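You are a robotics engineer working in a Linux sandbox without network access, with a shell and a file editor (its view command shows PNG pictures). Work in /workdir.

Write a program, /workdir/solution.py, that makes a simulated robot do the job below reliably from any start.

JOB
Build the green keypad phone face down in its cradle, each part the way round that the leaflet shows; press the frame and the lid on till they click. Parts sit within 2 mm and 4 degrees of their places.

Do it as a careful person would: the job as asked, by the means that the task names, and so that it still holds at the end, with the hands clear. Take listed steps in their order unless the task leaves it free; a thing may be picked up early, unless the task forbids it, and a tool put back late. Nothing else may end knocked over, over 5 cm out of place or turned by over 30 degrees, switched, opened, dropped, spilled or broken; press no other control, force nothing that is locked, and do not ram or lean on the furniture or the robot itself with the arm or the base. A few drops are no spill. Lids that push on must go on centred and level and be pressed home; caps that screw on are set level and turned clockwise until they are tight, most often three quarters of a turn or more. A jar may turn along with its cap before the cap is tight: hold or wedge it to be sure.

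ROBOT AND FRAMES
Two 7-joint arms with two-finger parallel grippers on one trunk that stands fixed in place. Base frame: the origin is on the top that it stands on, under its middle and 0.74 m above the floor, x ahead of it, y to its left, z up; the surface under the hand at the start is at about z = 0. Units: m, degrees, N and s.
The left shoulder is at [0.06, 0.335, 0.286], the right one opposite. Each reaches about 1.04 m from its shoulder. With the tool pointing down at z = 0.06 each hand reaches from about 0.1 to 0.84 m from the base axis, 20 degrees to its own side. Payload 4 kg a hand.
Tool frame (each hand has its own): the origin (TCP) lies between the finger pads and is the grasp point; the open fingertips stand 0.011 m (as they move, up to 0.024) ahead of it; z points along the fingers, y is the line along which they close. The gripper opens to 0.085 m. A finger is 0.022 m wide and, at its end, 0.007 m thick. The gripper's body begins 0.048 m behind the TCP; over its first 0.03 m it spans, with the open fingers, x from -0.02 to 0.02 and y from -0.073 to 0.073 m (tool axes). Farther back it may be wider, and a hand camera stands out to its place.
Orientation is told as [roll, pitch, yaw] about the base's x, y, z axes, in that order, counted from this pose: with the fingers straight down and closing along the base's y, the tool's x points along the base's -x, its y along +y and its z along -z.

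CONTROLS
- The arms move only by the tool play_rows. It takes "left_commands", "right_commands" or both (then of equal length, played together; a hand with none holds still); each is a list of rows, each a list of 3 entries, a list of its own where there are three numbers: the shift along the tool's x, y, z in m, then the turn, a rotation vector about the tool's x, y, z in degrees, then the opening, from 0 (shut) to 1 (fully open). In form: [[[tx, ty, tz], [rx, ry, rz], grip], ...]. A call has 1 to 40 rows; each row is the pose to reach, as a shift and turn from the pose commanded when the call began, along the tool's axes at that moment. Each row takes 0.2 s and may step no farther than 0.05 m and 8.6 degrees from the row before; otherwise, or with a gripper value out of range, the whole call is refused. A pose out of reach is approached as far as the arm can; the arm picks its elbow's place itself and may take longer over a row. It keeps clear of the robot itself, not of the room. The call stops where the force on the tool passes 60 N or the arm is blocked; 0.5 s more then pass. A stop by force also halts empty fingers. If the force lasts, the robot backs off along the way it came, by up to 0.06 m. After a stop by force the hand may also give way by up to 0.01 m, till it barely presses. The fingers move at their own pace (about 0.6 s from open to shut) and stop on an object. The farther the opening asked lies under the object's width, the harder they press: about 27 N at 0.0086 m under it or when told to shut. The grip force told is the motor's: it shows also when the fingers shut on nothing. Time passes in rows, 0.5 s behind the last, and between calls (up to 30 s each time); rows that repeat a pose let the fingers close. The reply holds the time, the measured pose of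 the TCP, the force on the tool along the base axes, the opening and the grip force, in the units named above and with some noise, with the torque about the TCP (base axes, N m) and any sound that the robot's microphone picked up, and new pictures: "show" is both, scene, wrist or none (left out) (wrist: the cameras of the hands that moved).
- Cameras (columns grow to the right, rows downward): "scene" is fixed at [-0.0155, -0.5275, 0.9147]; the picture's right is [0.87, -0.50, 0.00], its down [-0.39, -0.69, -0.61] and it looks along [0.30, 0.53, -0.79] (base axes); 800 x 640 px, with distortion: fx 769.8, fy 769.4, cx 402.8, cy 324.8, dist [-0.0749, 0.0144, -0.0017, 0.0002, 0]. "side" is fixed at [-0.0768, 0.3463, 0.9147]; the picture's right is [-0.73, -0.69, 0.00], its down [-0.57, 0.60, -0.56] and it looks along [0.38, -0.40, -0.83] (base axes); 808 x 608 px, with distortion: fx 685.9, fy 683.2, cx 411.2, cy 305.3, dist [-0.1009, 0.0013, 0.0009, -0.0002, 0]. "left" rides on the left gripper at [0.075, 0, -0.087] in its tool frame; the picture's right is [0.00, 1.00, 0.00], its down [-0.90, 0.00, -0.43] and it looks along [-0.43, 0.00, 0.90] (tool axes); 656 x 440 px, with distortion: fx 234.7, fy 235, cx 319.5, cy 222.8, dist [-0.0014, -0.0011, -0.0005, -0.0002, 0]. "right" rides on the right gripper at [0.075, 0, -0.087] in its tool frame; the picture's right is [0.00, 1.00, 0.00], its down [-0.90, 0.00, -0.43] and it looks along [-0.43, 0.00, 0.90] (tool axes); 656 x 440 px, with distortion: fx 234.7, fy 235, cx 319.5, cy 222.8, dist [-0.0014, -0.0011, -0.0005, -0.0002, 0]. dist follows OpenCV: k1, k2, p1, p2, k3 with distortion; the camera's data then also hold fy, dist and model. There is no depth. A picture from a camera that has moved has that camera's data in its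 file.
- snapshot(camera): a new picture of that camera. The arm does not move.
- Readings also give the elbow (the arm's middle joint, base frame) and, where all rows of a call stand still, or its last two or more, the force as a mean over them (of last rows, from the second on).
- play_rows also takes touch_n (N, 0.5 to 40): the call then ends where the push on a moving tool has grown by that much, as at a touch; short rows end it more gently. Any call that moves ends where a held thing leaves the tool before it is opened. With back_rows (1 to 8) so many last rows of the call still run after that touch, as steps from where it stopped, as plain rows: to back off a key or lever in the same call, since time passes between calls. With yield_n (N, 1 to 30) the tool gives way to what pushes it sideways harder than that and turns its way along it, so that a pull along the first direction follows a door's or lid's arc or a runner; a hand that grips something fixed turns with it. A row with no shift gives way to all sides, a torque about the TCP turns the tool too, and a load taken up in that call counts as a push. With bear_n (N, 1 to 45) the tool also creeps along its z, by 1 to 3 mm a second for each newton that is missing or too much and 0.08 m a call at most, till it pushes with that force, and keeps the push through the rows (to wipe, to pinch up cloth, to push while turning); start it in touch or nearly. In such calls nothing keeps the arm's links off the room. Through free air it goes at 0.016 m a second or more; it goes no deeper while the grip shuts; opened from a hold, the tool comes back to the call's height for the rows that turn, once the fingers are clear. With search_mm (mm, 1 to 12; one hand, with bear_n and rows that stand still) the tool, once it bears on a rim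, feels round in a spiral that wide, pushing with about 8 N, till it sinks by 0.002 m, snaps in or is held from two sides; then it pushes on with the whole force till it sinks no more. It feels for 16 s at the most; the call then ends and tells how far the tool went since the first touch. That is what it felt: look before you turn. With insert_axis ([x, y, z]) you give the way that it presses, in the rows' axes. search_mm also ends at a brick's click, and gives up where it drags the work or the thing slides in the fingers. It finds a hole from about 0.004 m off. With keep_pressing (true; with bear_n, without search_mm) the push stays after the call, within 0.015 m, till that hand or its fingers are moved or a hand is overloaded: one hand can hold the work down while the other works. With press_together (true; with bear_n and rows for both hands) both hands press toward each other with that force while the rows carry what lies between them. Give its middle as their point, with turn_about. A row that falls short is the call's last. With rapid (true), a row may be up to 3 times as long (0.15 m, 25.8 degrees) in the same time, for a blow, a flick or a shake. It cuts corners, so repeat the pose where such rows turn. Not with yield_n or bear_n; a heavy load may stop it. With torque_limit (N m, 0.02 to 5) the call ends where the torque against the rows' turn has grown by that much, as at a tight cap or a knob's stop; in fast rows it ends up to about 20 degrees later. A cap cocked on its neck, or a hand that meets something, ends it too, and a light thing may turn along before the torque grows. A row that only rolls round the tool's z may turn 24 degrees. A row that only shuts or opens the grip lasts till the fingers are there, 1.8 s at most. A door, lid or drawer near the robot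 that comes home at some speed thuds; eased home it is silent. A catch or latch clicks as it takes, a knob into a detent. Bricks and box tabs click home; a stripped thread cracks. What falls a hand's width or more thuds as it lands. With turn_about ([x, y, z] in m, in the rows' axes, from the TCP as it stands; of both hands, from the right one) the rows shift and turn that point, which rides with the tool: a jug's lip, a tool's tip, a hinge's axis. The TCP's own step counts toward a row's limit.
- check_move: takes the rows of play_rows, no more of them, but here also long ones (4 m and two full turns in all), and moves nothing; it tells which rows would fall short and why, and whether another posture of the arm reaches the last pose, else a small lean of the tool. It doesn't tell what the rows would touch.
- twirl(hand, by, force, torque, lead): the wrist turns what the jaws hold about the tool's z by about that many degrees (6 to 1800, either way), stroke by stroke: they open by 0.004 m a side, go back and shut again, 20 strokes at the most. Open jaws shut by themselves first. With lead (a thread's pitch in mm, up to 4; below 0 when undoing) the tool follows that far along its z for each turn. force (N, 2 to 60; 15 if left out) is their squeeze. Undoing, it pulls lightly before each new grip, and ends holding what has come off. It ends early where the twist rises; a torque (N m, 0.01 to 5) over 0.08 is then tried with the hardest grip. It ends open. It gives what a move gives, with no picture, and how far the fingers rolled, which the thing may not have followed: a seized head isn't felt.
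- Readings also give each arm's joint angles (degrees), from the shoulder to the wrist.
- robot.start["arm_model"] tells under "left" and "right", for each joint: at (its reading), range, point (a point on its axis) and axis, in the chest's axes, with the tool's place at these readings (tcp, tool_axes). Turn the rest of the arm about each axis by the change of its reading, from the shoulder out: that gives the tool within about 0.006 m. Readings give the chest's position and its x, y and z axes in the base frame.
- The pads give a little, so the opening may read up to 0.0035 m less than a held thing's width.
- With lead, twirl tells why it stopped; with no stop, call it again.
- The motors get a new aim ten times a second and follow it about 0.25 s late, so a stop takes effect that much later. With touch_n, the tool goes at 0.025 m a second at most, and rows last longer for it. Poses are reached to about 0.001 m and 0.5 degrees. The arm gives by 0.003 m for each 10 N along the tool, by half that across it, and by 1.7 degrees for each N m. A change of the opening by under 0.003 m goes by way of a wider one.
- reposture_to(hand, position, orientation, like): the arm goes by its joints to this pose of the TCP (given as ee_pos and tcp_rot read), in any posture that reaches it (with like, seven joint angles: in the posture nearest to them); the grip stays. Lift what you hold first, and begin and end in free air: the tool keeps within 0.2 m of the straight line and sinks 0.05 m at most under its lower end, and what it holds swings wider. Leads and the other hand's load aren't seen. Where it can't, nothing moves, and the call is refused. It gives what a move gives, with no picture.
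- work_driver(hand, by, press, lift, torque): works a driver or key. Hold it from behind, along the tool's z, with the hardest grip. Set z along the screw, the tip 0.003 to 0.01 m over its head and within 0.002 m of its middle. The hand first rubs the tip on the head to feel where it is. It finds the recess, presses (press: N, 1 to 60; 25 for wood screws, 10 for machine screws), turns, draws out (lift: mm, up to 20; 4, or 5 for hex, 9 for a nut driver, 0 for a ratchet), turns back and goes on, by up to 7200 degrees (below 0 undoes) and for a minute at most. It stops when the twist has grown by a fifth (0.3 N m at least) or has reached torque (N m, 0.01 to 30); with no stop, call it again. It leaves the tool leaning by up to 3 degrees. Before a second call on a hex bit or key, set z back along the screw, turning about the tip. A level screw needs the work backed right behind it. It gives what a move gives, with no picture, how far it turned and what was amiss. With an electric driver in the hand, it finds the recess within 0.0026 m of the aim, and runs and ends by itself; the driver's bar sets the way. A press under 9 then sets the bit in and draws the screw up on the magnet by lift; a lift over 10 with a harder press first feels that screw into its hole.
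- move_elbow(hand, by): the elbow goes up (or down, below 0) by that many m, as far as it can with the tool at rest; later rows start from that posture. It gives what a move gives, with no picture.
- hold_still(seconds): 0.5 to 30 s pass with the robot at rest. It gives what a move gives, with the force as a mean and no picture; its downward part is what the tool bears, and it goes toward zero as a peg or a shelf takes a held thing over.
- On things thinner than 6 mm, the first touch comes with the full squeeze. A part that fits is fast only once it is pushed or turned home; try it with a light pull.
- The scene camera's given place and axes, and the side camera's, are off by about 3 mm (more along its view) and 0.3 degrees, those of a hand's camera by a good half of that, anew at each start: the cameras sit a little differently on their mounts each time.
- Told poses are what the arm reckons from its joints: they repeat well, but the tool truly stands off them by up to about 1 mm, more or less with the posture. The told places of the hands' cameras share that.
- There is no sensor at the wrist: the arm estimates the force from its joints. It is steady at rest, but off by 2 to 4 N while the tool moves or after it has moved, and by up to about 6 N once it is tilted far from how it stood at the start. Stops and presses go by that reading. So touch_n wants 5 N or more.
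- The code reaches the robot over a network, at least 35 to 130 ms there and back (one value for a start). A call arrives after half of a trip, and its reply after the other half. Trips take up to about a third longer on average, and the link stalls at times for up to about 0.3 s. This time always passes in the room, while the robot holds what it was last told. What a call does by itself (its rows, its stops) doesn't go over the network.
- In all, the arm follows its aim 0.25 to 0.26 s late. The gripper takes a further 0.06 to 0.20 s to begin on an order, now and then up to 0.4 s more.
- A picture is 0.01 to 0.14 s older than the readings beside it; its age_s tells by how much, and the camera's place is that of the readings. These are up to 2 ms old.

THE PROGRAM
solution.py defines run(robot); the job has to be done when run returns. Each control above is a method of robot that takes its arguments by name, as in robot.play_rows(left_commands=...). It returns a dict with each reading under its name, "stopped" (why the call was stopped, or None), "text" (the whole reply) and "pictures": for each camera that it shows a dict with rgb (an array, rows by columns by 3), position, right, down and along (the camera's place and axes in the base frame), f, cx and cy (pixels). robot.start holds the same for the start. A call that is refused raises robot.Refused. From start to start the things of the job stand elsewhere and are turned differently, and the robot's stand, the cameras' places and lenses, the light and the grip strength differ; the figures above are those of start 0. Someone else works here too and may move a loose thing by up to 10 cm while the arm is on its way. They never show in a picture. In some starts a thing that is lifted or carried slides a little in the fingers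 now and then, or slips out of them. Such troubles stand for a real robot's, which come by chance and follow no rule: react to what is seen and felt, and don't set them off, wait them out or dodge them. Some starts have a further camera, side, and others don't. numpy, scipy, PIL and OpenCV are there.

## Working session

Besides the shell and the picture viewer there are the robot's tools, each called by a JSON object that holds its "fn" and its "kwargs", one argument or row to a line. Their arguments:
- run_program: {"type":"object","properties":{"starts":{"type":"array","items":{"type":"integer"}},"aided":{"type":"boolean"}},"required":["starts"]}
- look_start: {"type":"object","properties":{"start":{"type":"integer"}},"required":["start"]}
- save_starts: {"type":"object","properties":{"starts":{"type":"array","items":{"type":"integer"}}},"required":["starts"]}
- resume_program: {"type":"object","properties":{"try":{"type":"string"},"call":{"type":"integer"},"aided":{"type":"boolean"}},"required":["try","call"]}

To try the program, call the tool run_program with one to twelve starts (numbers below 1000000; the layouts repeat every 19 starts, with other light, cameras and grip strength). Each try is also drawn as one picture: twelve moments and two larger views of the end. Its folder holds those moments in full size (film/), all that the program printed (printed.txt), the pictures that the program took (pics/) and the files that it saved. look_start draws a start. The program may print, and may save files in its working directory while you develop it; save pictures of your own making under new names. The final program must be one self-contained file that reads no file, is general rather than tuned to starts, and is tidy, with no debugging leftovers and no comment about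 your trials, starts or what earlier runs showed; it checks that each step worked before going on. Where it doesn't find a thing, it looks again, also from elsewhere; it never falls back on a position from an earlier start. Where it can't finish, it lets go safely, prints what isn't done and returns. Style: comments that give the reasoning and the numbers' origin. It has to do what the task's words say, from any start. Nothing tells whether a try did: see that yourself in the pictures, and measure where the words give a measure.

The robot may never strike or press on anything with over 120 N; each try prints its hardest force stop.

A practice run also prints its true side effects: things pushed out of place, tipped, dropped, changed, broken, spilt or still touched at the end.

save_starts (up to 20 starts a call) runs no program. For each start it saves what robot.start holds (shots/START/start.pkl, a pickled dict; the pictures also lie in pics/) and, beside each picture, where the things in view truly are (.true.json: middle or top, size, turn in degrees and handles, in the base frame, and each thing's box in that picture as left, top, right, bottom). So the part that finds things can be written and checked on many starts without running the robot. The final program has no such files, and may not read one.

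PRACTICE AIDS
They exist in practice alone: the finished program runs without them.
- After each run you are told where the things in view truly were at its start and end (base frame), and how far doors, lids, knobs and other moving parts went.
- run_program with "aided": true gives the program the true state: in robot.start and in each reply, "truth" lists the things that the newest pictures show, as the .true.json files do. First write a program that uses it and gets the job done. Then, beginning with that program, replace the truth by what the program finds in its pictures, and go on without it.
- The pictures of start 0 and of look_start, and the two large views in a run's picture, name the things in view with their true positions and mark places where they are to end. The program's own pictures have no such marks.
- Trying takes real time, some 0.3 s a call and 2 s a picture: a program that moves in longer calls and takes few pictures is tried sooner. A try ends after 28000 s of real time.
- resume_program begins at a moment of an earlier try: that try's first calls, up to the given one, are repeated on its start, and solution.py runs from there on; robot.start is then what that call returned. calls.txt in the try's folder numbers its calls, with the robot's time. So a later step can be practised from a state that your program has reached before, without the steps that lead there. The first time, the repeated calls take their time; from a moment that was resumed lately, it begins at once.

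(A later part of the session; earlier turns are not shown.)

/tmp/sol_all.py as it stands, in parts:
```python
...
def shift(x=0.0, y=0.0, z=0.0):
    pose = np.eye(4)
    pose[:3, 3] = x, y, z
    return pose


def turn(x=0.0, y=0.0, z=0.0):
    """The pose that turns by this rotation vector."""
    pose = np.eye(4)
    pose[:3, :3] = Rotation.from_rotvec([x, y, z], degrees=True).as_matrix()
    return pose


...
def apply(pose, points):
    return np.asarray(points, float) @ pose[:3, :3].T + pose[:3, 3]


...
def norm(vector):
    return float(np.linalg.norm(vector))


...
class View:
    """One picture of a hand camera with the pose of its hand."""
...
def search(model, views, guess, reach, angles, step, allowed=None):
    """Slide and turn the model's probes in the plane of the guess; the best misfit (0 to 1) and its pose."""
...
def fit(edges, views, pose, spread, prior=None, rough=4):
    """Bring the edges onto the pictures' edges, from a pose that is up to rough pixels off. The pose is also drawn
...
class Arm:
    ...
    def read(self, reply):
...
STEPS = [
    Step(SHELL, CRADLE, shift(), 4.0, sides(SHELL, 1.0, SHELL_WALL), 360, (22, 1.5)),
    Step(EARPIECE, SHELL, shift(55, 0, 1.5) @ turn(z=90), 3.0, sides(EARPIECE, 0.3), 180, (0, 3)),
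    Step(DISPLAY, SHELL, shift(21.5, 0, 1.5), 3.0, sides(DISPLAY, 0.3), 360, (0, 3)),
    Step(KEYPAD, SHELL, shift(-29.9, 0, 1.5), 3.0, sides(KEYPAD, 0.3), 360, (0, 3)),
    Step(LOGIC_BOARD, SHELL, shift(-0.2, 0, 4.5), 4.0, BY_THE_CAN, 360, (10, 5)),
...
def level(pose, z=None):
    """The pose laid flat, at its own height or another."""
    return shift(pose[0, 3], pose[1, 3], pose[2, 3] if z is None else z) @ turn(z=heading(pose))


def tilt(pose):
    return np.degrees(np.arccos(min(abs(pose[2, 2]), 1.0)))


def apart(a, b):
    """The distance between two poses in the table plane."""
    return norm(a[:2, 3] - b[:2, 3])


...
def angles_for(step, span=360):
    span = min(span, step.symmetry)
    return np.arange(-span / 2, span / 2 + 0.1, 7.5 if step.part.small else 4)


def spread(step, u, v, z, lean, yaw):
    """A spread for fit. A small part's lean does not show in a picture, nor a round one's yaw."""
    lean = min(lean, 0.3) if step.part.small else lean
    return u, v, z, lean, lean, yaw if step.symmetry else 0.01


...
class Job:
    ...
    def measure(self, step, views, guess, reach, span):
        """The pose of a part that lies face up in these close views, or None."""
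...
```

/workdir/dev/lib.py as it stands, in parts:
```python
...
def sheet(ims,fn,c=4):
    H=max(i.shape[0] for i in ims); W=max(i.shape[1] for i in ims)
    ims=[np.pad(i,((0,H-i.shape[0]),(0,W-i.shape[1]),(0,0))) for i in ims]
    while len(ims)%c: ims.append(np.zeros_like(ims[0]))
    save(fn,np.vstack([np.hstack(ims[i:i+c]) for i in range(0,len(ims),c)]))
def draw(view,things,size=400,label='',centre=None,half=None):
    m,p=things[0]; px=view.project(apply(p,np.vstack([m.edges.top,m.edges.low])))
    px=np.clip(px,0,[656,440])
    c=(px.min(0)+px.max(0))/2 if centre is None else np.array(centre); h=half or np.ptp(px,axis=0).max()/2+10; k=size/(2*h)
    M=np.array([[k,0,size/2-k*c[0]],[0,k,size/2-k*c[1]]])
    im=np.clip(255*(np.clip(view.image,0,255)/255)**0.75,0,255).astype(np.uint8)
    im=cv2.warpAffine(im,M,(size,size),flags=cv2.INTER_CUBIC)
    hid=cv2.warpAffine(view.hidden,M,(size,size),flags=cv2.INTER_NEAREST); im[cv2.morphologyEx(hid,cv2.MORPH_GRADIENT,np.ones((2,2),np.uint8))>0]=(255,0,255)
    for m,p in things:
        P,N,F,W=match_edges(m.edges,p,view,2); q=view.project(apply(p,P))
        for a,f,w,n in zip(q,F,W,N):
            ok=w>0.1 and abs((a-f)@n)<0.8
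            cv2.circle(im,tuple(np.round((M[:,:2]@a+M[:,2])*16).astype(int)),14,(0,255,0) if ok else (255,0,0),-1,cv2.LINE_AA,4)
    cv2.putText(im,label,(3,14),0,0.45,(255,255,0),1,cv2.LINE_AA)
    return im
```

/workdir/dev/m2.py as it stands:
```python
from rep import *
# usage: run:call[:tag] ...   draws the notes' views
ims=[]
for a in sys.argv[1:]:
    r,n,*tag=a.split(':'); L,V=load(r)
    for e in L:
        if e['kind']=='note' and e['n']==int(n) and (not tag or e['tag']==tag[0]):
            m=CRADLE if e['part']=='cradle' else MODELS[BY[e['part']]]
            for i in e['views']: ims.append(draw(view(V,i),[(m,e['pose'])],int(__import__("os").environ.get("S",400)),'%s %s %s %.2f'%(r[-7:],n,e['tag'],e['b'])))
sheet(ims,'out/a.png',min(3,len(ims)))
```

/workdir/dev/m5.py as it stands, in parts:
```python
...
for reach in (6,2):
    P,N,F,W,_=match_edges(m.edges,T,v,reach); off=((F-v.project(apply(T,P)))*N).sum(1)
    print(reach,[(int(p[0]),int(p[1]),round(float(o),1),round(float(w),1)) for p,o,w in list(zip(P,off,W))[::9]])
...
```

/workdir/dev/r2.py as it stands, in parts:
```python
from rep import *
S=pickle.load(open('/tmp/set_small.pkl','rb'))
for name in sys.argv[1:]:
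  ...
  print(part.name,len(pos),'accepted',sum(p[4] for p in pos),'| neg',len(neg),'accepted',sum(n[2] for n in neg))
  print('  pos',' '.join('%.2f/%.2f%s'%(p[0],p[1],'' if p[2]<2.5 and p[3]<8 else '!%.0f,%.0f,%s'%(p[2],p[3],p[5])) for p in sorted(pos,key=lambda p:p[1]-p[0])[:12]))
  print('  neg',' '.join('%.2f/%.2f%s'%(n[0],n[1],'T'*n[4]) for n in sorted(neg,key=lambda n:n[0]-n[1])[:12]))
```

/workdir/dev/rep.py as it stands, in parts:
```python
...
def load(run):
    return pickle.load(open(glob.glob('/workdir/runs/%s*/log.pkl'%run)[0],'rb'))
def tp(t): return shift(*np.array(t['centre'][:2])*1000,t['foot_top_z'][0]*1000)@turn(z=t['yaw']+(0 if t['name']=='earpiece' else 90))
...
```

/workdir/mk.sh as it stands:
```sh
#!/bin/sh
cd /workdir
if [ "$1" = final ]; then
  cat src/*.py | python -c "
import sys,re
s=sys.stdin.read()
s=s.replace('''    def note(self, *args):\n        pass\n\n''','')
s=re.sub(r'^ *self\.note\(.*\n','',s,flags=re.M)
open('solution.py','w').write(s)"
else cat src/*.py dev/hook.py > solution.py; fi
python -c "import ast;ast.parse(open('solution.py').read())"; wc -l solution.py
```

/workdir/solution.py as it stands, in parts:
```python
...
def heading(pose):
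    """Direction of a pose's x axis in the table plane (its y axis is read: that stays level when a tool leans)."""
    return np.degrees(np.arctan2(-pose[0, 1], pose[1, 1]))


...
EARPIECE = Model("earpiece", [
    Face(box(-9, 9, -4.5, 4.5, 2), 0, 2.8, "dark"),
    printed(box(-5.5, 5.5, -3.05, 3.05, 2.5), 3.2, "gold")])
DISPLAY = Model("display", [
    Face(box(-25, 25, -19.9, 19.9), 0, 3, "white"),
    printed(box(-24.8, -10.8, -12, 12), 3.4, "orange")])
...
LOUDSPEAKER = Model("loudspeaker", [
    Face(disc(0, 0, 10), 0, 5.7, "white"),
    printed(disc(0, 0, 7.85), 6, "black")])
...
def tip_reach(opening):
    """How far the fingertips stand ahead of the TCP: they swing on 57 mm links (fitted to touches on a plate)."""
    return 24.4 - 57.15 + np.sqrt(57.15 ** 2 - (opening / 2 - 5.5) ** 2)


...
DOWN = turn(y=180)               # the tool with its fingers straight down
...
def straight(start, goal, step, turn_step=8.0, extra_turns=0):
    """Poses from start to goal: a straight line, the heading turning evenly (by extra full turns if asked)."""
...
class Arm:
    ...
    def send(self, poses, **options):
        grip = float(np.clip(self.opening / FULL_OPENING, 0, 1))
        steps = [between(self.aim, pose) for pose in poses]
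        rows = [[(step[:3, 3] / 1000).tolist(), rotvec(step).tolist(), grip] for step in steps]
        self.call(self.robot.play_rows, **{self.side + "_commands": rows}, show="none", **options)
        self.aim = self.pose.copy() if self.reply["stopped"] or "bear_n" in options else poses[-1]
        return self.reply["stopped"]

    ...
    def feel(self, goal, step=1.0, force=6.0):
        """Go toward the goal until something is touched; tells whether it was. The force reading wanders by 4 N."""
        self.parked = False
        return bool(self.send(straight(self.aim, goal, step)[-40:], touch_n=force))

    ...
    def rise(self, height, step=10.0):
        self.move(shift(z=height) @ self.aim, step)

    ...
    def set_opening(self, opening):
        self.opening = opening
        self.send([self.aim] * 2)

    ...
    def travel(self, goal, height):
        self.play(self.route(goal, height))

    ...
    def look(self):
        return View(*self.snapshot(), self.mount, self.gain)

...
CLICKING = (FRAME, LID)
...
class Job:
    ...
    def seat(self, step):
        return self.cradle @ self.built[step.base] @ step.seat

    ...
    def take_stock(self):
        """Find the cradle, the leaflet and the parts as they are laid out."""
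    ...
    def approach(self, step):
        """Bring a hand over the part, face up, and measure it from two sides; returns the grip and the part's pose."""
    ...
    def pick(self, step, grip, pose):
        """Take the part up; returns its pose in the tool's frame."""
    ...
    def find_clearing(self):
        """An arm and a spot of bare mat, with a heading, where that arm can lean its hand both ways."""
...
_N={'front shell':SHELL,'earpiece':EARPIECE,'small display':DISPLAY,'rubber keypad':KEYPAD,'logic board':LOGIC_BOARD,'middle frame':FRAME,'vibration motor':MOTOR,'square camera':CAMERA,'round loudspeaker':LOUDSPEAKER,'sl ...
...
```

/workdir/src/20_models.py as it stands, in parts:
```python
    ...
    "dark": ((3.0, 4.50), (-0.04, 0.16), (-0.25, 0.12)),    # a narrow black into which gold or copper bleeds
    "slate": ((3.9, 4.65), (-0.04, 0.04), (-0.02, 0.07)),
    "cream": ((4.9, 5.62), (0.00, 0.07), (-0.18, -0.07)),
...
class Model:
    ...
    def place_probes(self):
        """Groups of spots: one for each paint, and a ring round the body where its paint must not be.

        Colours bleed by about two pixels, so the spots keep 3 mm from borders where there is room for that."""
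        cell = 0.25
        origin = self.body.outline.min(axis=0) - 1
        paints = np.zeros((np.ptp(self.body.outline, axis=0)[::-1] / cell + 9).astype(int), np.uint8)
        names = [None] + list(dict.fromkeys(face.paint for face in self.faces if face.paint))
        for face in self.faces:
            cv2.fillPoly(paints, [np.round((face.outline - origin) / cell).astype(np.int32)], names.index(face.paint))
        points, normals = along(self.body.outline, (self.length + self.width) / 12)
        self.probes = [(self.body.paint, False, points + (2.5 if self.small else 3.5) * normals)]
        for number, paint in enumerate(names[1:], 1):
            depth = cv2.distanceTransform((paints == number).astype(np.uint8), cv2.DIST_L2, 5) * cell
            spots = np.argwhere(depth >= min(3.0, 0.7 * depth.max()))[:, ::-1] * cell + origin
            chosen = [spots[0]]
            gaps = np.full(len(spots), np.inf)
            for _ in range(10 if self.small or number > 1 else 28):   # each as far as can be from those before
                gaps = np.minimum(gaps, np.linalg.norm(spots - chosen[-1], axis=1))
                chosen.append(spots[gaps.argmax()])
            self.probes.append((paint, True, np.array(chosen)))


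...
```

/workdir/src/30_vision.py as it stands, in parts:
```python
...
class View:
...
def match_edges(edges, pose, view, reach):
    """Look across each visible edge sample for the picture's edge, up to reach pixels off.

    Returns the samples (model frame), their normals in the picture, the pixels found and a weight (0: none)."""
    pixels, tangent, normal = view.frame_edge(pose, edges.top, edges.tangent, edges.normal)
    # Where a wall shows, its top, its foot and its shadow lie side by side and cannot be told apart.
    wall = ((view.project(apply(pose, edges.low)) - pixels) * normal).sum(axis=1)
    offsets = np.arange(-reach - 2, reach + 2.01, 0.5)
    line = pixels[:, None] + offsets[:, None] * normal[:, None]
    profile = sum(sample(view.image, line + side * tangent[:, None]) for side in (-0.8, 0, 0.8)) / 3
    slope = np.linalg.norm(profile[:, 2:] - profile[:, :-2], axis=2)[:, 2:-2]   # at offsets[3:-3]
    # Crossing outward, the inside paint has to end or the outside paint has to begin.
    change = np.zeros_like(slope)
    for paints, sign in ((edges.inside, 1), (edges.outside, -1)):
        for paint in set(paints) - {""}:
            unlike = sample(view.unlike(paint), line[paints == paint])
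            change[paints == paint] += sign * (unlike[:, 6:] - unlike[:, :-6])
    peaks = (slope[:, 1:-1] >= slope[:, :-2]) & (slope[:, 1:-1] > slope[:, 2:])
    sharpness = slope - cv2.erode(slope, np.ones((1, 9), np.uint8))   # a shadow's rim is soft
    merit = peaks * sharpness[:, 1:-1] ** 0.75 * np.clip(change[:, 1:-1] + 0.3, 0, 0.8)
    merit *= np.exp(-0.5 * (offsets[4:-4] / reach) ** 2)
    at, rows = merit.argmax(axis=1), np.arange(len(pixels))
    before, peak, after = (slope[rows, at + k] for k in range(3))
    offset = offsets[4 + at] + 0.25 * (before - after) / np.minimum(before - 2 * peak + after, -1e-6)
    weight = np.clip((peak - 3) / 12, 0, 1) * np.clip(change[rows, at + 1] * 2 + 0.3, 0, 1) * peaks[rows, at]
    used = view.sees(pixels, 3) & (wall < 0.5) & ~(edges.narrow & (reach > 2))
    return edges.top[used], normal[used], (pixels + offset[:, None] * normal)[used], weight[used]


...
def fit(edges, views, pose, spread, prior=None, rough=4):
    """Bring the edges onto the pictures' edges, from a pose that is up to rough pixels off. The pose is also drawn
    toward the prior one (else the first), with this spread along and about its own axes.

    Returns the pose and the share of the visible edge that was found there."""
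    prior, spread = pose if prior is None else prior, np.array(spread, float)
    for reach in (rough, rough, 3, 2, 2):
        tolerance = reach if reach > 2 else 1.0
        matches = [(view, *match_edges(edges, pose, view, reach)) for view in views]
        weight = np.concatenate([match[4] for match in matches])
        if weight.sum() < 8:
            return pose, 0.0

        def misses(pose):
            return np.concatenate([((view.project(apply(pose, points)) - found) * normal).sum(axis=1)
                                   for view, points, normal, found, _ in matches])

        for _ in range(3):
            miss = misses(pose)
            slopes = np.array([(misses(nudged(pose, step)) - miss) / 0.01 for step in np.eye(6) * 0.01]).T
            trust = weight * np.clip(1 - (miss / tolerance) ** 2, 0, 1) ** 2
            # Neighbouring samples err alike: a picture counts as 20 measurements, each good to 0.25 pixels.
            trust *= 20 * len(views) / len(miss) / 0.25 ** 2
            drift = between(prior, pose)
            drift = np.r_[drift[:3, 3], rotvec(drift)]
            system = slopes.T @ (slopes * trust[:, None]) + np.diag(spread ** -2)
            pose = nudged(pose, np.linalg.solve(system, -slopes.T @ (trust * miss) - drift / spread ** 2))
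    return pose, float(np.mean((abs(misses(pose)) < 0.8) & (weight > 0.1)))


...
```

```bash
cd /workdir; python - <<'E'
import re
p='src/20_models.py'; s=open(p).read()
s=s.replace('''    "slate":''','''    "jet": ((3.0, 4.05), (-0.04, 0.16), (-0.25, 0.12)),     # darker than anything else is in the hand's shadow
    "slate":''',1)
s=s.replace('''        self.probes = [(self.body.paint, False, points''','''        around = "jet" if self.body.paint == "dark" else self.body.paint
        self.probes = [(around, False, points''')
open(p,'w').write(s)
p='src/30_vision.py'; s=open(p).read()
s=s.replace('''    Returns the samples (model frame), their normals in the picture, the pixels found and a weight (0: none)."""''','''    Returns the samples (model frame), their normals in the picture, the pixels found, a weight (0: none found) and
    whether each has to show: the outline of a dark body may be lost in shadow."""''')
s=s.replace('''    return edges.top[used], normal[used], (pixels + offset[:, None] * normal)[used], weight[used]''','''    plain = (edges.inside != "dark") | (edges.outside != "")
    return [column[used] for column in (edges.top, normal, pixels + offset[:, None] * normal, weight, plain)]''')
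s=s.replace('''        weight = np.concatenate([match[4] for match in matches])
        if weight.sum() < 8:''','''        weight, plain = (np.concatenate([match[index] for match in matches]) for index in (4, 5))
        if weight[plain].sum() < 8:''')
s=s.replace("for view, points, normal, found, _ in matches])","for view, points, normal, found, _, _ in matches])")
s=s.replace("float(np.mean((abs(misses(pose)) < 0.8) & (weight > 0.1)))","float(np.mean(((abs(misses(pose)) < 0.8) & (weight > 0.1))[plain]))")
open(p,'w').write(s)
p='dev/lib.py'; s=open(p).read(); s=s.replace("P,N,F,W=match_edges","P,N,F,W,_=match_edges"); open(p,'w').write(s)
E
sed -e 's/set_small/set_large/' -e 's/p\[2\]<2.5 and p\[3\]<8/p[2]<3 and p[3]<4/' dev/r2.py > dev/r5.py; python dev/r2.py earpiece; time python dev/r5.py shell display keypad logic frame battery lid
```

```text
earpiece 31 accepted 31 | neg 73 accepted 10
  pos 0.17/0.77 0.14/0.83 0.12/0.87 0.15/0.98 0.15/1.00 0.14/1.00 0.13/1.00 0.12/1.00 0.11/1.00 0.09/1.00 0.05/0.95 0.09/1.00
  neg 0.11/0.63T 0.14/0.65T 0.14/0.64T 0.39/0.63 0.20/0.42T 0.26/0.45 0.34/0.50 0.27/0.43T 0.29/0.44 0.34/0.49 0.29/0.39 0.25/0.33
front shell 33 accepted 33 | neg 0 accepted 0
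  pos 0.20/0.65 0.13/0.73 0.14/0.75 0.15/0.77 0.18/0.81 0.02/0.65 0.14/0.77 0.02/0.67 0.14/0.81 0.10/0.77 0.08/0.76 0.03/0.72
  neg 
display 23 accepted 23 | neg 0 accepted 0
  pos 0.30/1.00 0.16/0.92 0.15/0.92 0.15/0.95 0.17/0.97 0.15/0.96 0.14/0.96 0.18/0.99 0.17/0.99 0.17/0.98 0.17/0.99 0.17/0.99
  neg 
keypad 26 accepted 26 | neg 0 accepted 0
  pos 0.14/0.88 0.18/1.00 0.17/1.00 0.17/1.00 0.17/1.00 0.17/1.00 0.16/1.00 0.16/1.00 0.16/1.00 0.15/1.00 0.15/1.00 0.14/0.99
  neg 
logic board 30 accepted 30 | neg 0 accepted 0
  pos 0.06/0.79 0.18/0.96 0.12/0.92 0.16/0.96 0.15/0.96 0.12/0.94 0.12/0.94 0.14/0.96 0.12/0.95 0.12/0.94 0.12/0.95 0.08/0.91
  neg 
middle frame 23 accepted 20 | neg 0 accepted 0
  pos 0.23/0.36!3,4,216:529 0.16/0.49 0.17/0.55!3,1,2111:579 0.23/0.72 0.12/0.64!5,0,2111:634 0.13/0.75 0.14/0.77 0.25/0.93 0.14/0.83 0.12/0.83 0.23/0.95 0.08/0.80
  neg 
battery 26 accepted 21 | neg 17 accepted 0
  pos 0.43/0.56 0.43/0.57 0.42/0.56 0.42/0.57 0.43/0.58 0.38/0.58 0.38/0.59 0.36/0.60 0.34/0.64 0.33/0.63 0.26/0.69 0.25/0.83
  neg 0.49/0.47 0.48/0.44 0.58/0.52 0.44/0.35T 0.50/0.38 0.59/0.44 0.62/0.36 0.60/0.32 0.58/0.30 0.51/0.15 0.65/0.26 0.54/0.15
lid 22 accepted 21 | neg 24 accepted 0
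  pos 0.20/0.31 0.20/0.82 0.19/0.88 0.25/0.96 0.22/0.98 0.19/0.98 0.09/0.97 0.08/0.97 0.09/0.99 0.04/0.95 0.05/0.96 0.07/0.99
  neg 0.23/0.26 0.20/0.22 0.24/0.26 0.23/0.21 0.17/0.14 0.25/0.22 0.23/0.20 0.18/0.15 0.24/0.21 0.26/0.19 0.23/0.14 0.32/0.19
real	0m19.874s
user	0m19.822s
sys	0m0.240s
```

```bash
cd /workdir; cat > dev/r6.py <<'E'
from rep import *
S=pickle.load(open('/tmp/set_large.pkl','rb')); ims=[]
for name,lim in (('frame',0.6),('battery',0.45),('lid',0.5),('shell',0.6)):
  st=next(x for x in STEPS if name in x.part.name); part=st.part
  j=Job.__new__(Job); j.free_for=lambda *a:None; j.lying={}; rec=[]
  j.note=lambda tag,part,views,pose,a,b: rec.append((pose,a,b))
  g=np.random.default_rng(0); last=None; c=collections.Counter()
  for s in S:
    if s['part']!=part.name: continue
    T=tp(s['t'])
    if apart(T,s['pose'])<20 and s['t']['tilt']<30:
        views=[View(*v) for v in s['views']]
        guess=T@shift(*g.normal(0,3,2))@turn(z=g.normal(0,6)); r=j.measure(st,views,guess,16,45); p,a,b=rec[-1]
        if b-a<lim and c[s['run']]<2: c[s['run']]+=1; ims.append(draw(views[-1],[(part,p)],300,'%s:%d %.2f/%.2f t%d/%d'%(s['run'][1:3]+s['run'][9:],s['n'],a,b,s['t']['tilt'],tilt(p))))
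sheet(ims[:12],'out/a.png',4)
E
rm -f out/a.png; python dev/r6.py
```

```text
(no output)
```

View /workdir/out/a.png

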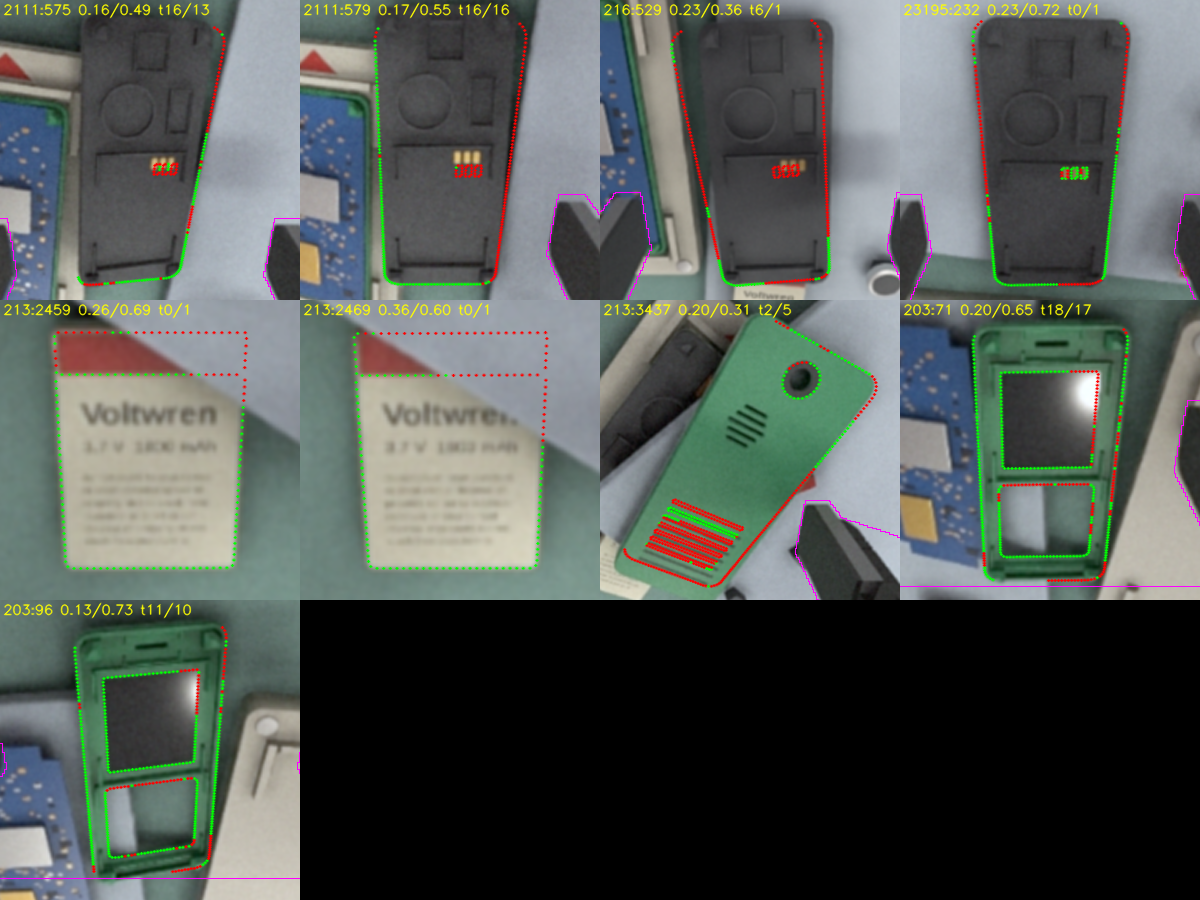

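```bash
cd /workdir; cat > dev/r7.py <<'E'
from rep import *
S=pickle.load(open('/tmp/set_large.pkl','rb'))
def m0(st,views,guess,mode):
    part=st.part
    finds=sorted((search(part,views,level(guess,z),16,angles_for(st,45),1.5) for z in range(0,32,4)),key=lambda f:f[0])
    misfit,best=finds[0]; starts=[best]
    if mode>=1: starts+=[p for _,p in finds[1:3]]+[best@turn(x,y) for x in (0,-14,14) for y in (0,-6,6) if x or y]
    if mode==2: starts=[best]+[search(part,views,best@shift(z=z)@turn(x,y),5,(-4,-2,0,2,4),1.0)[1] for x in (0,-14,14) for y in (0,-6,6) for z in (0,)]
    res=[]
    for s in starts:
        res.append(fit(part.edges,views,s,spread(st,5,5,5,4,5),rough=8))
        if mode==3: res.append(fit(part.edges,views,res[-1][0],spread(st,5,5,5,4,5),rough=3))
        if res[-1][1]>0.9: break
    return max(res,key=lambda r:r[1])
for name in sys.argv[1:]:
  st=next(x for x in STEPS if name in x.part.name); part=st.part
  for mode in (0,1,2,3):
    g=np.random.default_rng(0); o=[]; t0=time.time()
    for s in S:
      if s['part']!=part.name or s['run']=='021_start3': continue
      T=tp(s['t'])
      if apart(T,s['pose'])<20 and s['t']['tilt']<30:
        views=[View(*v) for v in s['views']]
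        p,b=m0(st,views,T@shift(*g.normal(0,3,2))@turn(z=g.normal(0,6)),mode)
        c=apply(p,(0,0,part.height/2))-np.array(s['t']['centre'])*1000
        o.append((b,norm(c[:2]),c[2],tilt(p)-s['t']['tilt']))
    o=np.array(o); print(name,mode,len(o),'%.1fs'%((time.time()-t0)/len(o)),'sup',np.round(np.sort(o[:,0])[:6]*100),'xy',np.sort(o[:,1])[-4:],'z',np.sort(abs(o[:,2]))[-4:],'tilt',np.sort(abs(o[:,3]))[-4:])
E
time python dev/r7.py frame shell lid logic display battery
```

```text
frame 0 21 0.1s sup [35.0 49.0 55.0 64.0 68.0 75.0] xy [2.5 3.5 4.1 5.2] z [3.1 4.3 5.2 7.4] tilt [1.7 1.9 2.8 4.3]
frame 1 21 0.2s sup [63.0 69.0 75.0 75.0 79.0 82.0] xy [2.2 2.3 2.5 3.6] z [1.4 2.1 2.6 4.5] tilt [0.8 2.2 5.0 6.7]
frame 2 21 0.2s sup [57.0 66.0 70.0 75.0 78.0 82.0] xy [2.1 2.2 2.5 5.3] z [2.6 2.7 2.8 5.4] tilt [0.9 1.3 3.3 12.0]
frame 3 21 0.3s sup [69.0 75.0 79.0 82.0 84.0 85.0] xy [1.8 2.2 2.5 3.6] z [1.4 2.1 2.6 4.5] tilt [0.7 0.7 0.8 5.0]
shell 0 28 0.1s sup [65.0 65.0 68.0 72.0 73.0 74.0] xy [1.3 1.4 1.7 1.9] z [1.4 1.5 1.6 1.8] tilt [1.7 1.9 2.2 2.7]
shell 1 28 0.3s sup [67.0 69.0 72.0 72.0 75.0 75.0] xy [1.1 1.3 1.4 1.9] z [1.3 1.5 1.5 2.0] tilt [1.8 2.1 2.3 2.5]
shell 2 28 0.4s sup [67.0 68.0 72.0 73.0 75.0 75.0] xy [1.1 1.3 1.4 1.8] z [1.3 1.5 1.5 2.0] tilt [1.7 2.1 2.4 2.5]
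shell 3 28 0.7s sup [67.0 69.0 72.0 72.0 75.0 75.0] xy [1.1 1.3 1.4 1.9] z [1.4 1.5 1.5 1.9] tilt [1.7 1.8 2.1 2.5]
lid 0 14 0.1s sup [96.0 96.0 97.0 97.0 97.0 98.0] xy [1.0 1.0 1.1 1.3] z [0.5 0.9 1.2 1.6] tilt [0.5 0.6 0.7 0.8]
lid 1 14 0.1s sup [96.0 96.0 97.0 97.0 97.0 98.0] xy [1.0 1.0 1.1 1.3] z [0.5 0.9 1.2 1.6] tilt [0.5 0.6 0.7 0.8]
lid 2 14 0.1s sup [96.0 96.0 97.0 97.0 97.0 98.0] xy [1.0 1.0 1.1 1.3] z [0.5 0.9 1.2 1.6] tilt [0.5 0.6 0.7 0.8]
lid 3 14 0.1s sup [96.0 96.0 97.0 97.0 98.0 98.0] xy [1.0 1.0 1.1 1.3] z [0.5 0.9 1.2 1.6] tilt [0.5 0.6 0.7 0.8]
logic 0 28 0.1s sup [80.0 88.0 92.0 94.0 94.0 94.0] xy [1.1 1.2 1.4 1.5] z [1.0 1.1 1.2 1.5] tilt [0.7 0.7 0.9 1.0]
logic 1 28 0.1s sup [80.0 89.0 92.0 94.0 94.0 94.0] xy [1.1 1.2 1.4 1.5] z [1.0 1.1 1.2 1.5] tilt [0.7 0.7 0.9 1.0]
logic 2 28 0.1s sup [80.0 88.0 92.0 94.0 94.0 94.0] xy [1.1 1.2 1.4 1.5] z [1.0 1.1 1.2 1.5] tilt [0.7 0.7 0.9 1.0]
logic 3 28 0.2s sup [80.0 89.0 92.0 95.0 95.0 95.0] xy [1.1 1.2 1.4 1.5] z [1.0 1.1 1.2 1.5] tilt [0.6 0.7 0.9 1.4]
display 0 21 0.1s sup [92.0 92.0 95.0 95.0 96.0 98.0] xy [1.0 1.0 1.1 1.2] z [1.1 1.2 1.2 1.3] tilt [0.9 1.1 1.1 1.1]
display 1 21 0.1s sup [92.0 92.0 95.0 95.0 96.0 98.0] xy [1.0 1.0 1.1 1.2] z [1.1 1.2 1.2 1.3] tilt [0.9 1.1 1.1 1.1]
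display 2 21 0.1s sup [92.0 92.0 95.0 95.0 96.0 98.0] xy [1.0 1.0 1.1 1.2] z [1.1 1.2 1.2 1.3] tilt [0.9 1.1 1.1 1.1]
display 3 21 0.1s sup [92.0 92.0 95.0 96.0 96.0 98.0] xy [1.0 1.0 1.1 1.2] z [1.1 1.2 1.2 1.3] tilt [0.9 1.1 1.1 1.1]
battery 0 13 0.1s sup [77.0 82.0 84.0 87.0 88.0 90.0] xy [1.0 1.2 1.4 1.5] z [0.8 0.8 0.8 2.2] tilt [2.2 2.9 5.0 9.8]
battery 1 13 0.1s sup [79.0 85.0 88.0 90.0 91.0 95.0] xy [0.7 1.2 1.4 1.5] z [0.8 0.8 0.8 0.8] tilt [2.2 2.7 3.9 5.1]
battery 2 13 0.1s sup [79.0 86.0 88.0 90.0 91.0 95.0] xy [0.7 1.2 1.4 1.5] z [0.8 0.8 0.8 0.9] tilt [2.2 2.6 4.4 5.1]
battery 3 13 0.2s sup [79.0 85.0 88.0 91.0 91.0 95.0] xy [0.7 1.2 1.4 1.5] z [0.8 0.8 0.8 0.8] tilt [2.3 2.7 3.9 5.3]
real	1m25.518s
user	1m25.465s
sys	0m0.228s
```

```bash
cd /workdir; python dev/rep.py 021_start11 earpiece | cut -c1-130 | sed -n '7,24p'; python dev/rep.py 021_start11 display frame| cut -c1-130 | grep -v survey | sed -n '6,60p'; rm -f out/a.png;  S=400 python dev/m2.py 021_start11:161 021_start11:173
```

```text
129 l held    rpiece 0.00 1.00 [-1.1 0.1 0.3 -0.0 0.1 0.2] z 38-41 t1 in tool [-0.3 -0.2 24.4]
134 l drop    rpiece 0.00 0.00 [-3.8 4.4 47.5 6.8 -19.8 37.9] z 0-3 t0
134 l trouble rpiece 0.00 0.00 [-10.9 -1.0 70.3 -52.5 151.3 9.6] z 0-3 t0
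156 r survey  rpiece 0.08 0.00 [-1.1 -0.3 8.0 0.0 0.0 0.5] z 0-3 t0
161 r measure rpiece 0.14 0.84 [0.1 -0.2 0.9 0.0 -0.1 -1.2] z 0-3 t0
164 r shoved  rpiece 10.00 0.00 [-3.4 7.1 0.9 0.0 -0.1 32.8] z 0-3 t0
169 r measure rpiece 0.25 0.87 [0.8 0.5 0.8 0.0 -0.1 0.8] z 0-3 t0
173 r measure rpiece 0.16 0.87 [1.0 -0.1 0.6 -0.0 -0.1 -0.3] z 0-3 t0
176 r last    rpiece 0.00 0.83 [0.6 -0.2 0.7 -0.0 -0.1 -0.3] z 0-3 t0
178 r ground  rpiece 15.27 0.00 [0.6 -0.2 0.7 -0.0 -0.1 -0.3] z 0-3 t0
178 r trouble rpiece 0.00 0.00 [-1.4 0.9 40.3 -0.6 -180.0 0.2] z 0-3 t0
184 r measure rpiece 0.16 0.84 [1.1 -0.2 1.1 0.0 0.0 0.1] z 0-3 t0
187 r last    rpiece 0.00 0.84 [1.1 0.2 1.1 0.0 -0.0 -0.1] z 0-3 t0
189 r ground  rpiece 10.82 0.00 [1.1 0.2 1.1 0.0 -0.0 -0.1] z 0-3 t0
189 r trouble rpiece 0.00 0.00 [5.9 -0.6 36.3 0.3 -179.8 -0.2] z 0-3 t0
195 r measure rpiece 0.16 0.87 [0.7 -0.1 0.1 0.0 -0.0 0.2] z 0-3 t0
198 r last    rpiece 0.00 0.83 [0.2 0.0 0.2 0.0 -0.0 0.0] z 0-3 t0
201 r ground  rpiece 15.92 0.00 [0.2 0.0 0.2 0.0 -0.0 0.0] z 0-3 t0
266 r held    isplay 0.00 0.96 [0.6 -0.0 0.0 -1.5 1.2 0.4] z 38-42 t1 in tool [0.1 -0.2 23.0]
269 r drop    isplay 0.00 0.00 [-0.1 5.7 38.6 -0.9 0.7 2.5] z 0-17 t17
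269 r trouble isplay 0.00 0.00 [-0.6 5.4 61.6 -179.6 -3.1 -1.6] z 0-17 t17
300 l measure isplay 0.30 1.00 [0.1 0.4 6.8 16.4 2.9 0.4] z 0-17 t17
306 l measure isplay 0.15 0.92 [-0.4 -0.5 7.1 17.3 2.6 0.2] z 0-17 t17
309 l last    isplay 0.00 0.93 [-0.5 -0.4 7.1 17.1 2.5 0.2] z 0-17 t17
311 l ground  isplay -0.57 0.00 [-0.5 -0.4 7.1 17.1 2.5 0.2] z 0-16 t17
314 l closed  isplay 46.90 0.20 [-2.6 -1.0 7.1 17.1 2.5 0.2] z 0-17 t17
314 l trouble isplay 0.00 0.00 [-2.0 -8.7 30.1 -119.1 119.4 19.8] z 0-17 t17
321 l measure isplay 0.14 0.93 [-0.4 -0.2 6.5 17.0 1.7 0.0] z 0-16 t17
324 l last    isplay 0.00 0.99 [-0.4 -0.3 6.7 16.8 1.7 -0.1] z 0-16 t17
326 l ground  isplay 0.32 0.00 [-0.4 -0.3 6.7 16.8 1.7 -0.1] z 0-16 t16
331 l closed  isplay 47.90 3.60 [-0.4 -0.3 6.7 16.8 1.7 -0.1] z 0-18 t17
331 l trouble isplay 0.00 0.00 [0.0 4.5 32.7 -118.9 119.0 19.2] z 0-18 t17
341 l measure isplay 0.19 0.92 [-0.2 -0.7 6.9 16.3 2.3 0.4] z 0-16 t16
344 l last    isplay 0.00 0.91 [-0.3 -1.1 6.6 16.1 2.4 0.0] z 0-16 t16
346 l ground  isplay -0.77 0.00 [-0.3 -1.1 6.6 16.1 2.4 0.0] z 0-16 t16
350 l closed  isplay 50.00 11.00 [-0.3 -1.1 5.6 16.1 2.4 0.0] z 1-15 t14
352 l held    isplay 0.00 0.91 [-0.4 -0.5 5.6 14.7 1.9 -0.1] z 39-53 t14 in tool [-0.6 -0.1 21.5]
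354 l held    isplay 0.00 0.79 [0.7 -1.2 1.5 -0.7 -0.4 0.1] z 26-31 t1 in tool [-0.5 -0.1 21.3]
356 l held    isplay 0.00 0.80 [0.5 -1.5 0.8 1.6 1.9 -0.1] z 20-23 t0 in tool [-0.3 -0.1 20.8]
358 l over    isplay 0.00 0.00 [0.4 -1.9 2.9 -0.1 -0.3 -0.0] z 16-22 t3 seat [-0.2 -0.1 4.8 -0.2 -0.1 0.2]
358 l down    isplay 4.82 4.67 [0.4 -1.9 2.9 -0.1 -0.3 -0.0] z 16-22 t3 seat [-0.2 -0.1 4.8 -0.2 -0.1 0.2]
364 l seated  isplay 0.00 1.00 [0.3 -1.4 0.3 -0.0 -0.3 -0.5] z 14-17 t0 seat [0.2 -0.1 0.3 -0.1 -0.4 -0.4]
367 l touch   isplay -0.06 0.25 [0.3 -1.0 28.1 -127.1 127.3 -0.3] z 13-17 t0
372 l seated  isplay 0.00 1.00 [0.4 -1.6 0.5 0.1 -0.3 -0.4] z 14-17 t0 seat [0.4 0.0 0.4 0.0 -0.1 -0.3]
532 r measure  frame 0.19 0.99 [0.6 -0.5 -0.2 0.4 0.0 0.5] z 8-20 t0
536 r last     frame 0.00 0.95 [0.8 -0.4 0.0 0.3 -0.0 0.5] z 8-20 t0
538 r ground   frame -0.01 0.00 [0.8 -0.4 0.0 0.3 -0.0 0.5] z 8-19 t0
542 r closed   frame 53.90 11.50 [0.8 -0.4 -0.0 0.3 -0.1 0.5] z 8-20 t0
544 r held     frame 0.00 0.97 [0.4 -0.8 -0.4 -0.1 -0.1 0.5] z 38-49 t0 in tool [-0.4 -0.0 22.8]
547 r drop     frame 0.00 0.00 [0.3 1.1 37.7 0.1 0.0 0.4] z 0-34 t16
547 r trouble  frame 0.00 0.00 [0.7 1.0 60.5 -179.6 -0.6 -0.2] z 0-34 t16
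575 l measure  frame 0.17 0.55 [-1.7 1.1 13.0 8.5 -0.4 0.4] z 0-34 t16
575 l measure  frame 0.14 0.61 [1.0 1.4 20.2 15.7 -3.0 -1.4] z 0-34 t16
579 l measure  frame 0.18 0.54 [-3.4 0.1 15.5 15.9 -3.3 -1.1] z 0-34 t16
579 l measure  frame 0.14 0.89 [-0.2 1.5 11.9 15.2 4.0 0.6] z 0-34 t16
583 l measure  frame 0.16 0.54 [-0.9 -0.2 16.1 16.3 -1.8 -0.8] z 0-34 t16
583 l measure  frame 0.14 0.93 [-0.1 1.3 11.8 14.8 4.0 0.6] z 0-34 t16
587 l measure  frame 0.15 0.55 [-0.8 0.1 14.7 15.4 0.2 -0.4] z 0-34 t16
591 l last     frame 0.00 0.67 [-1.6 0.8 14.5 15.4 0.2 0.7] z 0-34 t16
594 l ground   frame 3.29 0.00 [-1.6 0.8 14.5 15.4 0.2 0.7] z 0-34 t16
597 l closed   frame 51.10 0.10 [-0.7 -0.2 14.5 15.4 0.5 2.7] z 0-27 t17
597 l trouble  frame 0.00 0.00 [-0.1 -6.3 37.2 -164.2 -4.1 1.0] z 0-27 t17
603 l measure  frame 0.14 0.57 [6.4 0.0 15.4 17.1 -1.7 0.1] z 0-27 t17
606 l last     frame 0.00 0.59 [6.7 1.1 15.7 17.1 -1.7 0.4] z 0-27 t17
608 l ground   frame 3.54 0.00 [6.7 1.1 15.7 17.1 -1.7 0.4] z 0-27 t17
611 l closed   frame 51.10 0.10 [6.7 1.1 15.7 17.1 -1.7 0.4] z 0-27 t17
611 l trouble  frame 0.00 0.00 [5.7 -5.9 38.8 -162.5 -0.8 -2.1] z 0-27 t17
617 l measure  frame 0.16 0.63 [5.2 -1.0 14.3 16.7 -2.0 -0.1] z 0-27 t17
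620 l last     frame 0.00 0.52 [6.2 -0.8 14.8 16.7 -1.7 0.0] z 0-27 t17
620 l trouble  frame 0.00 0.00 [3.8 -6.1 50.1 -171.8 0.2 -3.2] z 0-27 t17
626 l measure  frame 0.15 0.63 [5.2 -0.9 14.1 16.9 -2.0 -0.3] z 0-27 t17
629 l shoved   frame 20.00 0.00 [1.2 0.5 14.1 16.9 -2.0 -0.3] z 0-25 t15
634 l measure  frame 0.12 0.65 [4.8 -0.7 11.5 15.1 -0.3 -0.5] z 0-25 t15
```

View /workdir/out/a.png

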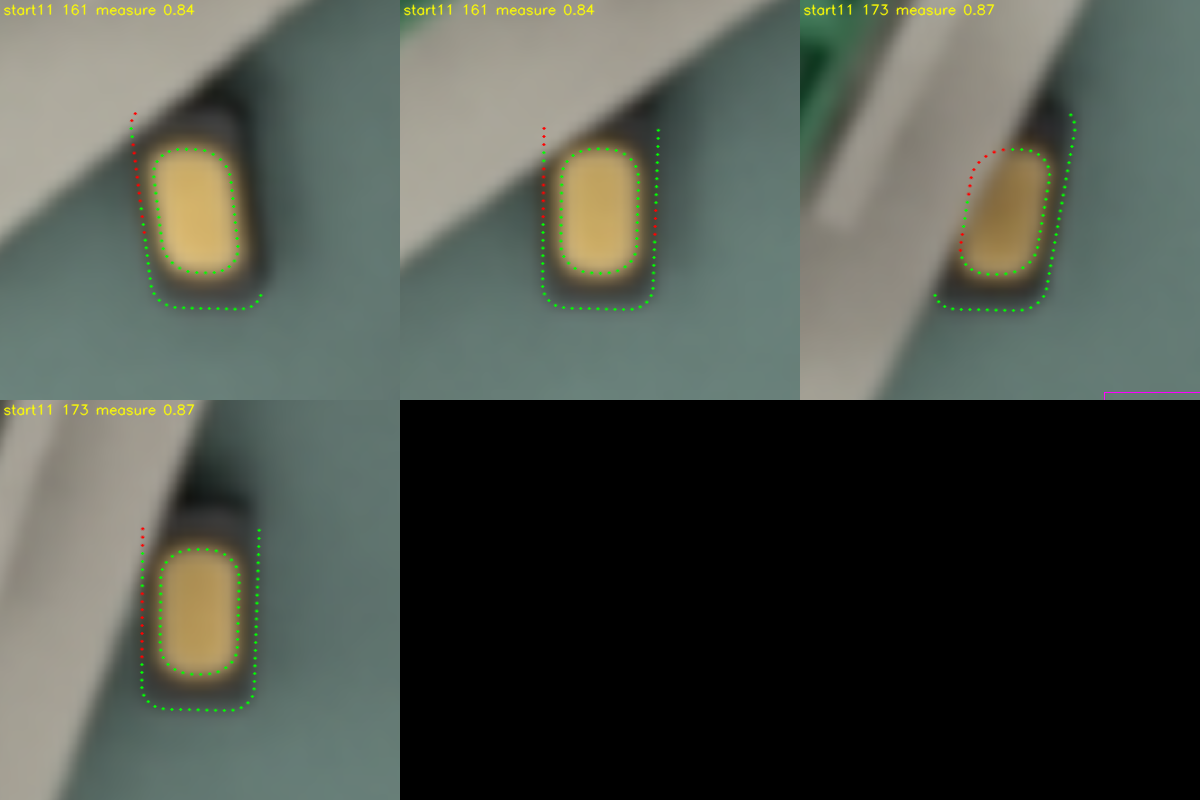

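```bash
cd /workdir; cat > dev/x_dragtest.py <<'E'

def _tp(m):
    n=next(k for k,v in _N.items() if v is m); t=_T[n]; return np.array(t['centre'])*1000,t['yaw'],t['tilt']
def _a(job):
    job.take_stock()
    arm,spot=job.find_clearing(); print('clearing',spot[:3,3])
    for step in (STEPS[1],STEPS[8],STEPS[2],STEPS[10],STEPS[5]):
        part=step.part
        grip,pose=job.approach(step); arm=job.arm
        if part not in CLICKING:
            held=job.pick(step,grip,pose)
            pose=level(shift(*spot[:3,3])@turn(z=heading(pose)),0)
            g=pose@np.linalg.inv(held); arm.travel(shift(z=20)@g,68); arm.feel(shift(z=-5)@g); arm.set_opening(arm.width+6); arm.rise(30)
        arm.opening=0
        for force,d in ((4,(20,0)),(8,(-20,0))):
            arm.look(); c0=_tp(part)
            top=shift(c0[0][0],c0[0][1],c0[0][2]+part.height/2)@turn(z=heading(arm.aim))@DOWN@shift(z=-tip_reach(0))
            arm.travel(shift(z=8)@top,0); arm.feel(shift(z=-12)@top,1.5)
            arm.send(straight(arm.aim,shift(*d)@arm.aim,2.5),bear_n=force); f=arm.force; z=arm.pose[2,3]-top[2,3]
            arm.rise(25); arm.look(); c1=_tp(part)
            print(part.name,force,c0,c1[0]-c0[0],c1[1:],f,'%.1f'%z)
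        if part not in CLICKING:   # out of the way
            arm.rise(20); job.lying[part]=pose; grip,p=job.approach(step); held=job.pick(step,grip,p); arm=job.arm
            arm.travel(shift(z=12)@job.seat(STEPS[0])@shift(*{EARPIECE:(50,0),LOUDSPEAKER:(20,0),DISPLAY:(-30,0)}[part])@np.linalg.inv(held),68); arm.set_opening(arm.width+6); arm.rise(30)
Job.assemble=_a
E
./mk.sh; cat dev/x_dragtest.py >> solution.py
```

```text
1546 solution.py
```

{"fn": "run_program", "kwargs": {
  "starts": [0],
  "aided": true
}}

```text
start 0: the program ran to its end; ended at 66 s after 40 calls; force stops 0; side effects: none; picture: runs/024_start0/film.png
truly, at the start (base frame, m): front shell middle [0.342, 0.24, 0.019], turned -83.0 degrees; rubber keypad middle [0.218, 0.224, 0.017], turned -83.0 degrees; small display middle [0.23, 0.13, 0.017], turned -83.0 degrees; earpiece middle [0.262, -0.206, 0.017], turned -93.0 degrees; logic board middle [0.354, 0.146, 0.017], turned -83.0 degrees; round loudspeaker middle [0.307, -0.208, 0.018], turned -93.0 degrees; square camera middle [0.303, -0.264, 0.018], turned -93.0 degrees; vibration motor middle [0.259, -0.262, 0.018], turned -93.0 degrees; slim battery middle [0.286, -0.145, 0.018], turned -93.0 degrees; middle frame middle [0.179, -0.001, 0.006], turned -51.0 degrees; battery lid middle [0.428, -0.349, 0.009], turned -139.0 degrees; keypad phone leaflet middle [0.611, 0.026, 0.133], turned -90.0 degrees; rear parts board middle [0.362, -0.208, 0.008], turned -93.0 degrees; front parts board middle [0.303, 0.187, 0.008], turned -83.0 degrees; red scrap tray middle [0.31, 0.445, 0.011], turned -90.0 degrees; camera leaflet middle [0.609, 0.6, 0.133], turned -90.0 degrees
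truly, at the end (base frame, m): front shell middle [0.342, 0.24, 0.019], turned -83.0 degrees; rubber keypad middle [0.218, 0.224, 0.017], turned -83.0 degrees; small display middle [0.23, 0.13, 0.017], turned -83.0 degrees; earpiece middle [0.262, -0.206, 0.017], turned -93.0 degrees; logic board middle [0.354, 0.146, 0.017], turned -83.0 degrees; round loudspeaker middle [0.307, -0.208, 0.018], turned -93.0 degrees; square camera middle [0.303, -0.264, 0.018], turned -93.0 degrees; vibration motor middle [0.259, -0.262, 0.018], turned -93.0 degrees; slim battery middle [0.286, -0.145, 0.018], turned -93.0 degrees; middle frame middle [0.179, -0.001, 0.006], turned -51.0 degrees; battery lid middle [0.428, -0.349, 0.009], turned -139.0 degrees; rear parts board middle [0.362, -0.208, 0.008], turned -93.0 degrees; camera rest middle [0.3, 0.74, 0.008], turned -90.0 degrees; keypad phone leaflet middle [0.611, 0.026, 0.133], turned -90.0 degrees; orange phone cover middle [0.35, 0.6, 0.031], turned -90.0 degrees; front parts board middle [0.303, 0.187, 0.008], turned -83.0 degrees
clearing [351.  59.   0.]
Traceback (most recent call last):
  File "solution.py", line 1543, in run
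    try: _run(_rob)
         ~~~~^^^^^^
  File "solution.py", line 1506, in run
    job.assemble()
    ~~~~~~~~~~~~^^
  File "solution.py", line 1555, in _a
    grip,pose=job.approach(step); arm=job.arm
              ~~~~~~~~~~~~^^^^^^
  File "solution.py", line 1144, in approach
    grip = self.plan(step, self.lying[part], self.seat(step))
                                             ~~~~~~~~~^^^^^^
  File "solution.py", line 911, in seat
    return self.cradle @ self.built[step.base] @ step.seat
                         ~~~~~~~~~~^^^^^^^^^^^
KeyError: <<run_path>.Model object at 0x7f0a198fbb10>

calls 40 t 66.0
```

```bash
cd /workdir; sed -i 's/^    job.take_stock()/    job.take_stock(); job.seat=lambda step: job.cradle@step.seat/' dev/x_dragtest.py; ./mk.sh; cat dev/x_dragtest.py >> solution.py
```

```text
1546 solution.py
```

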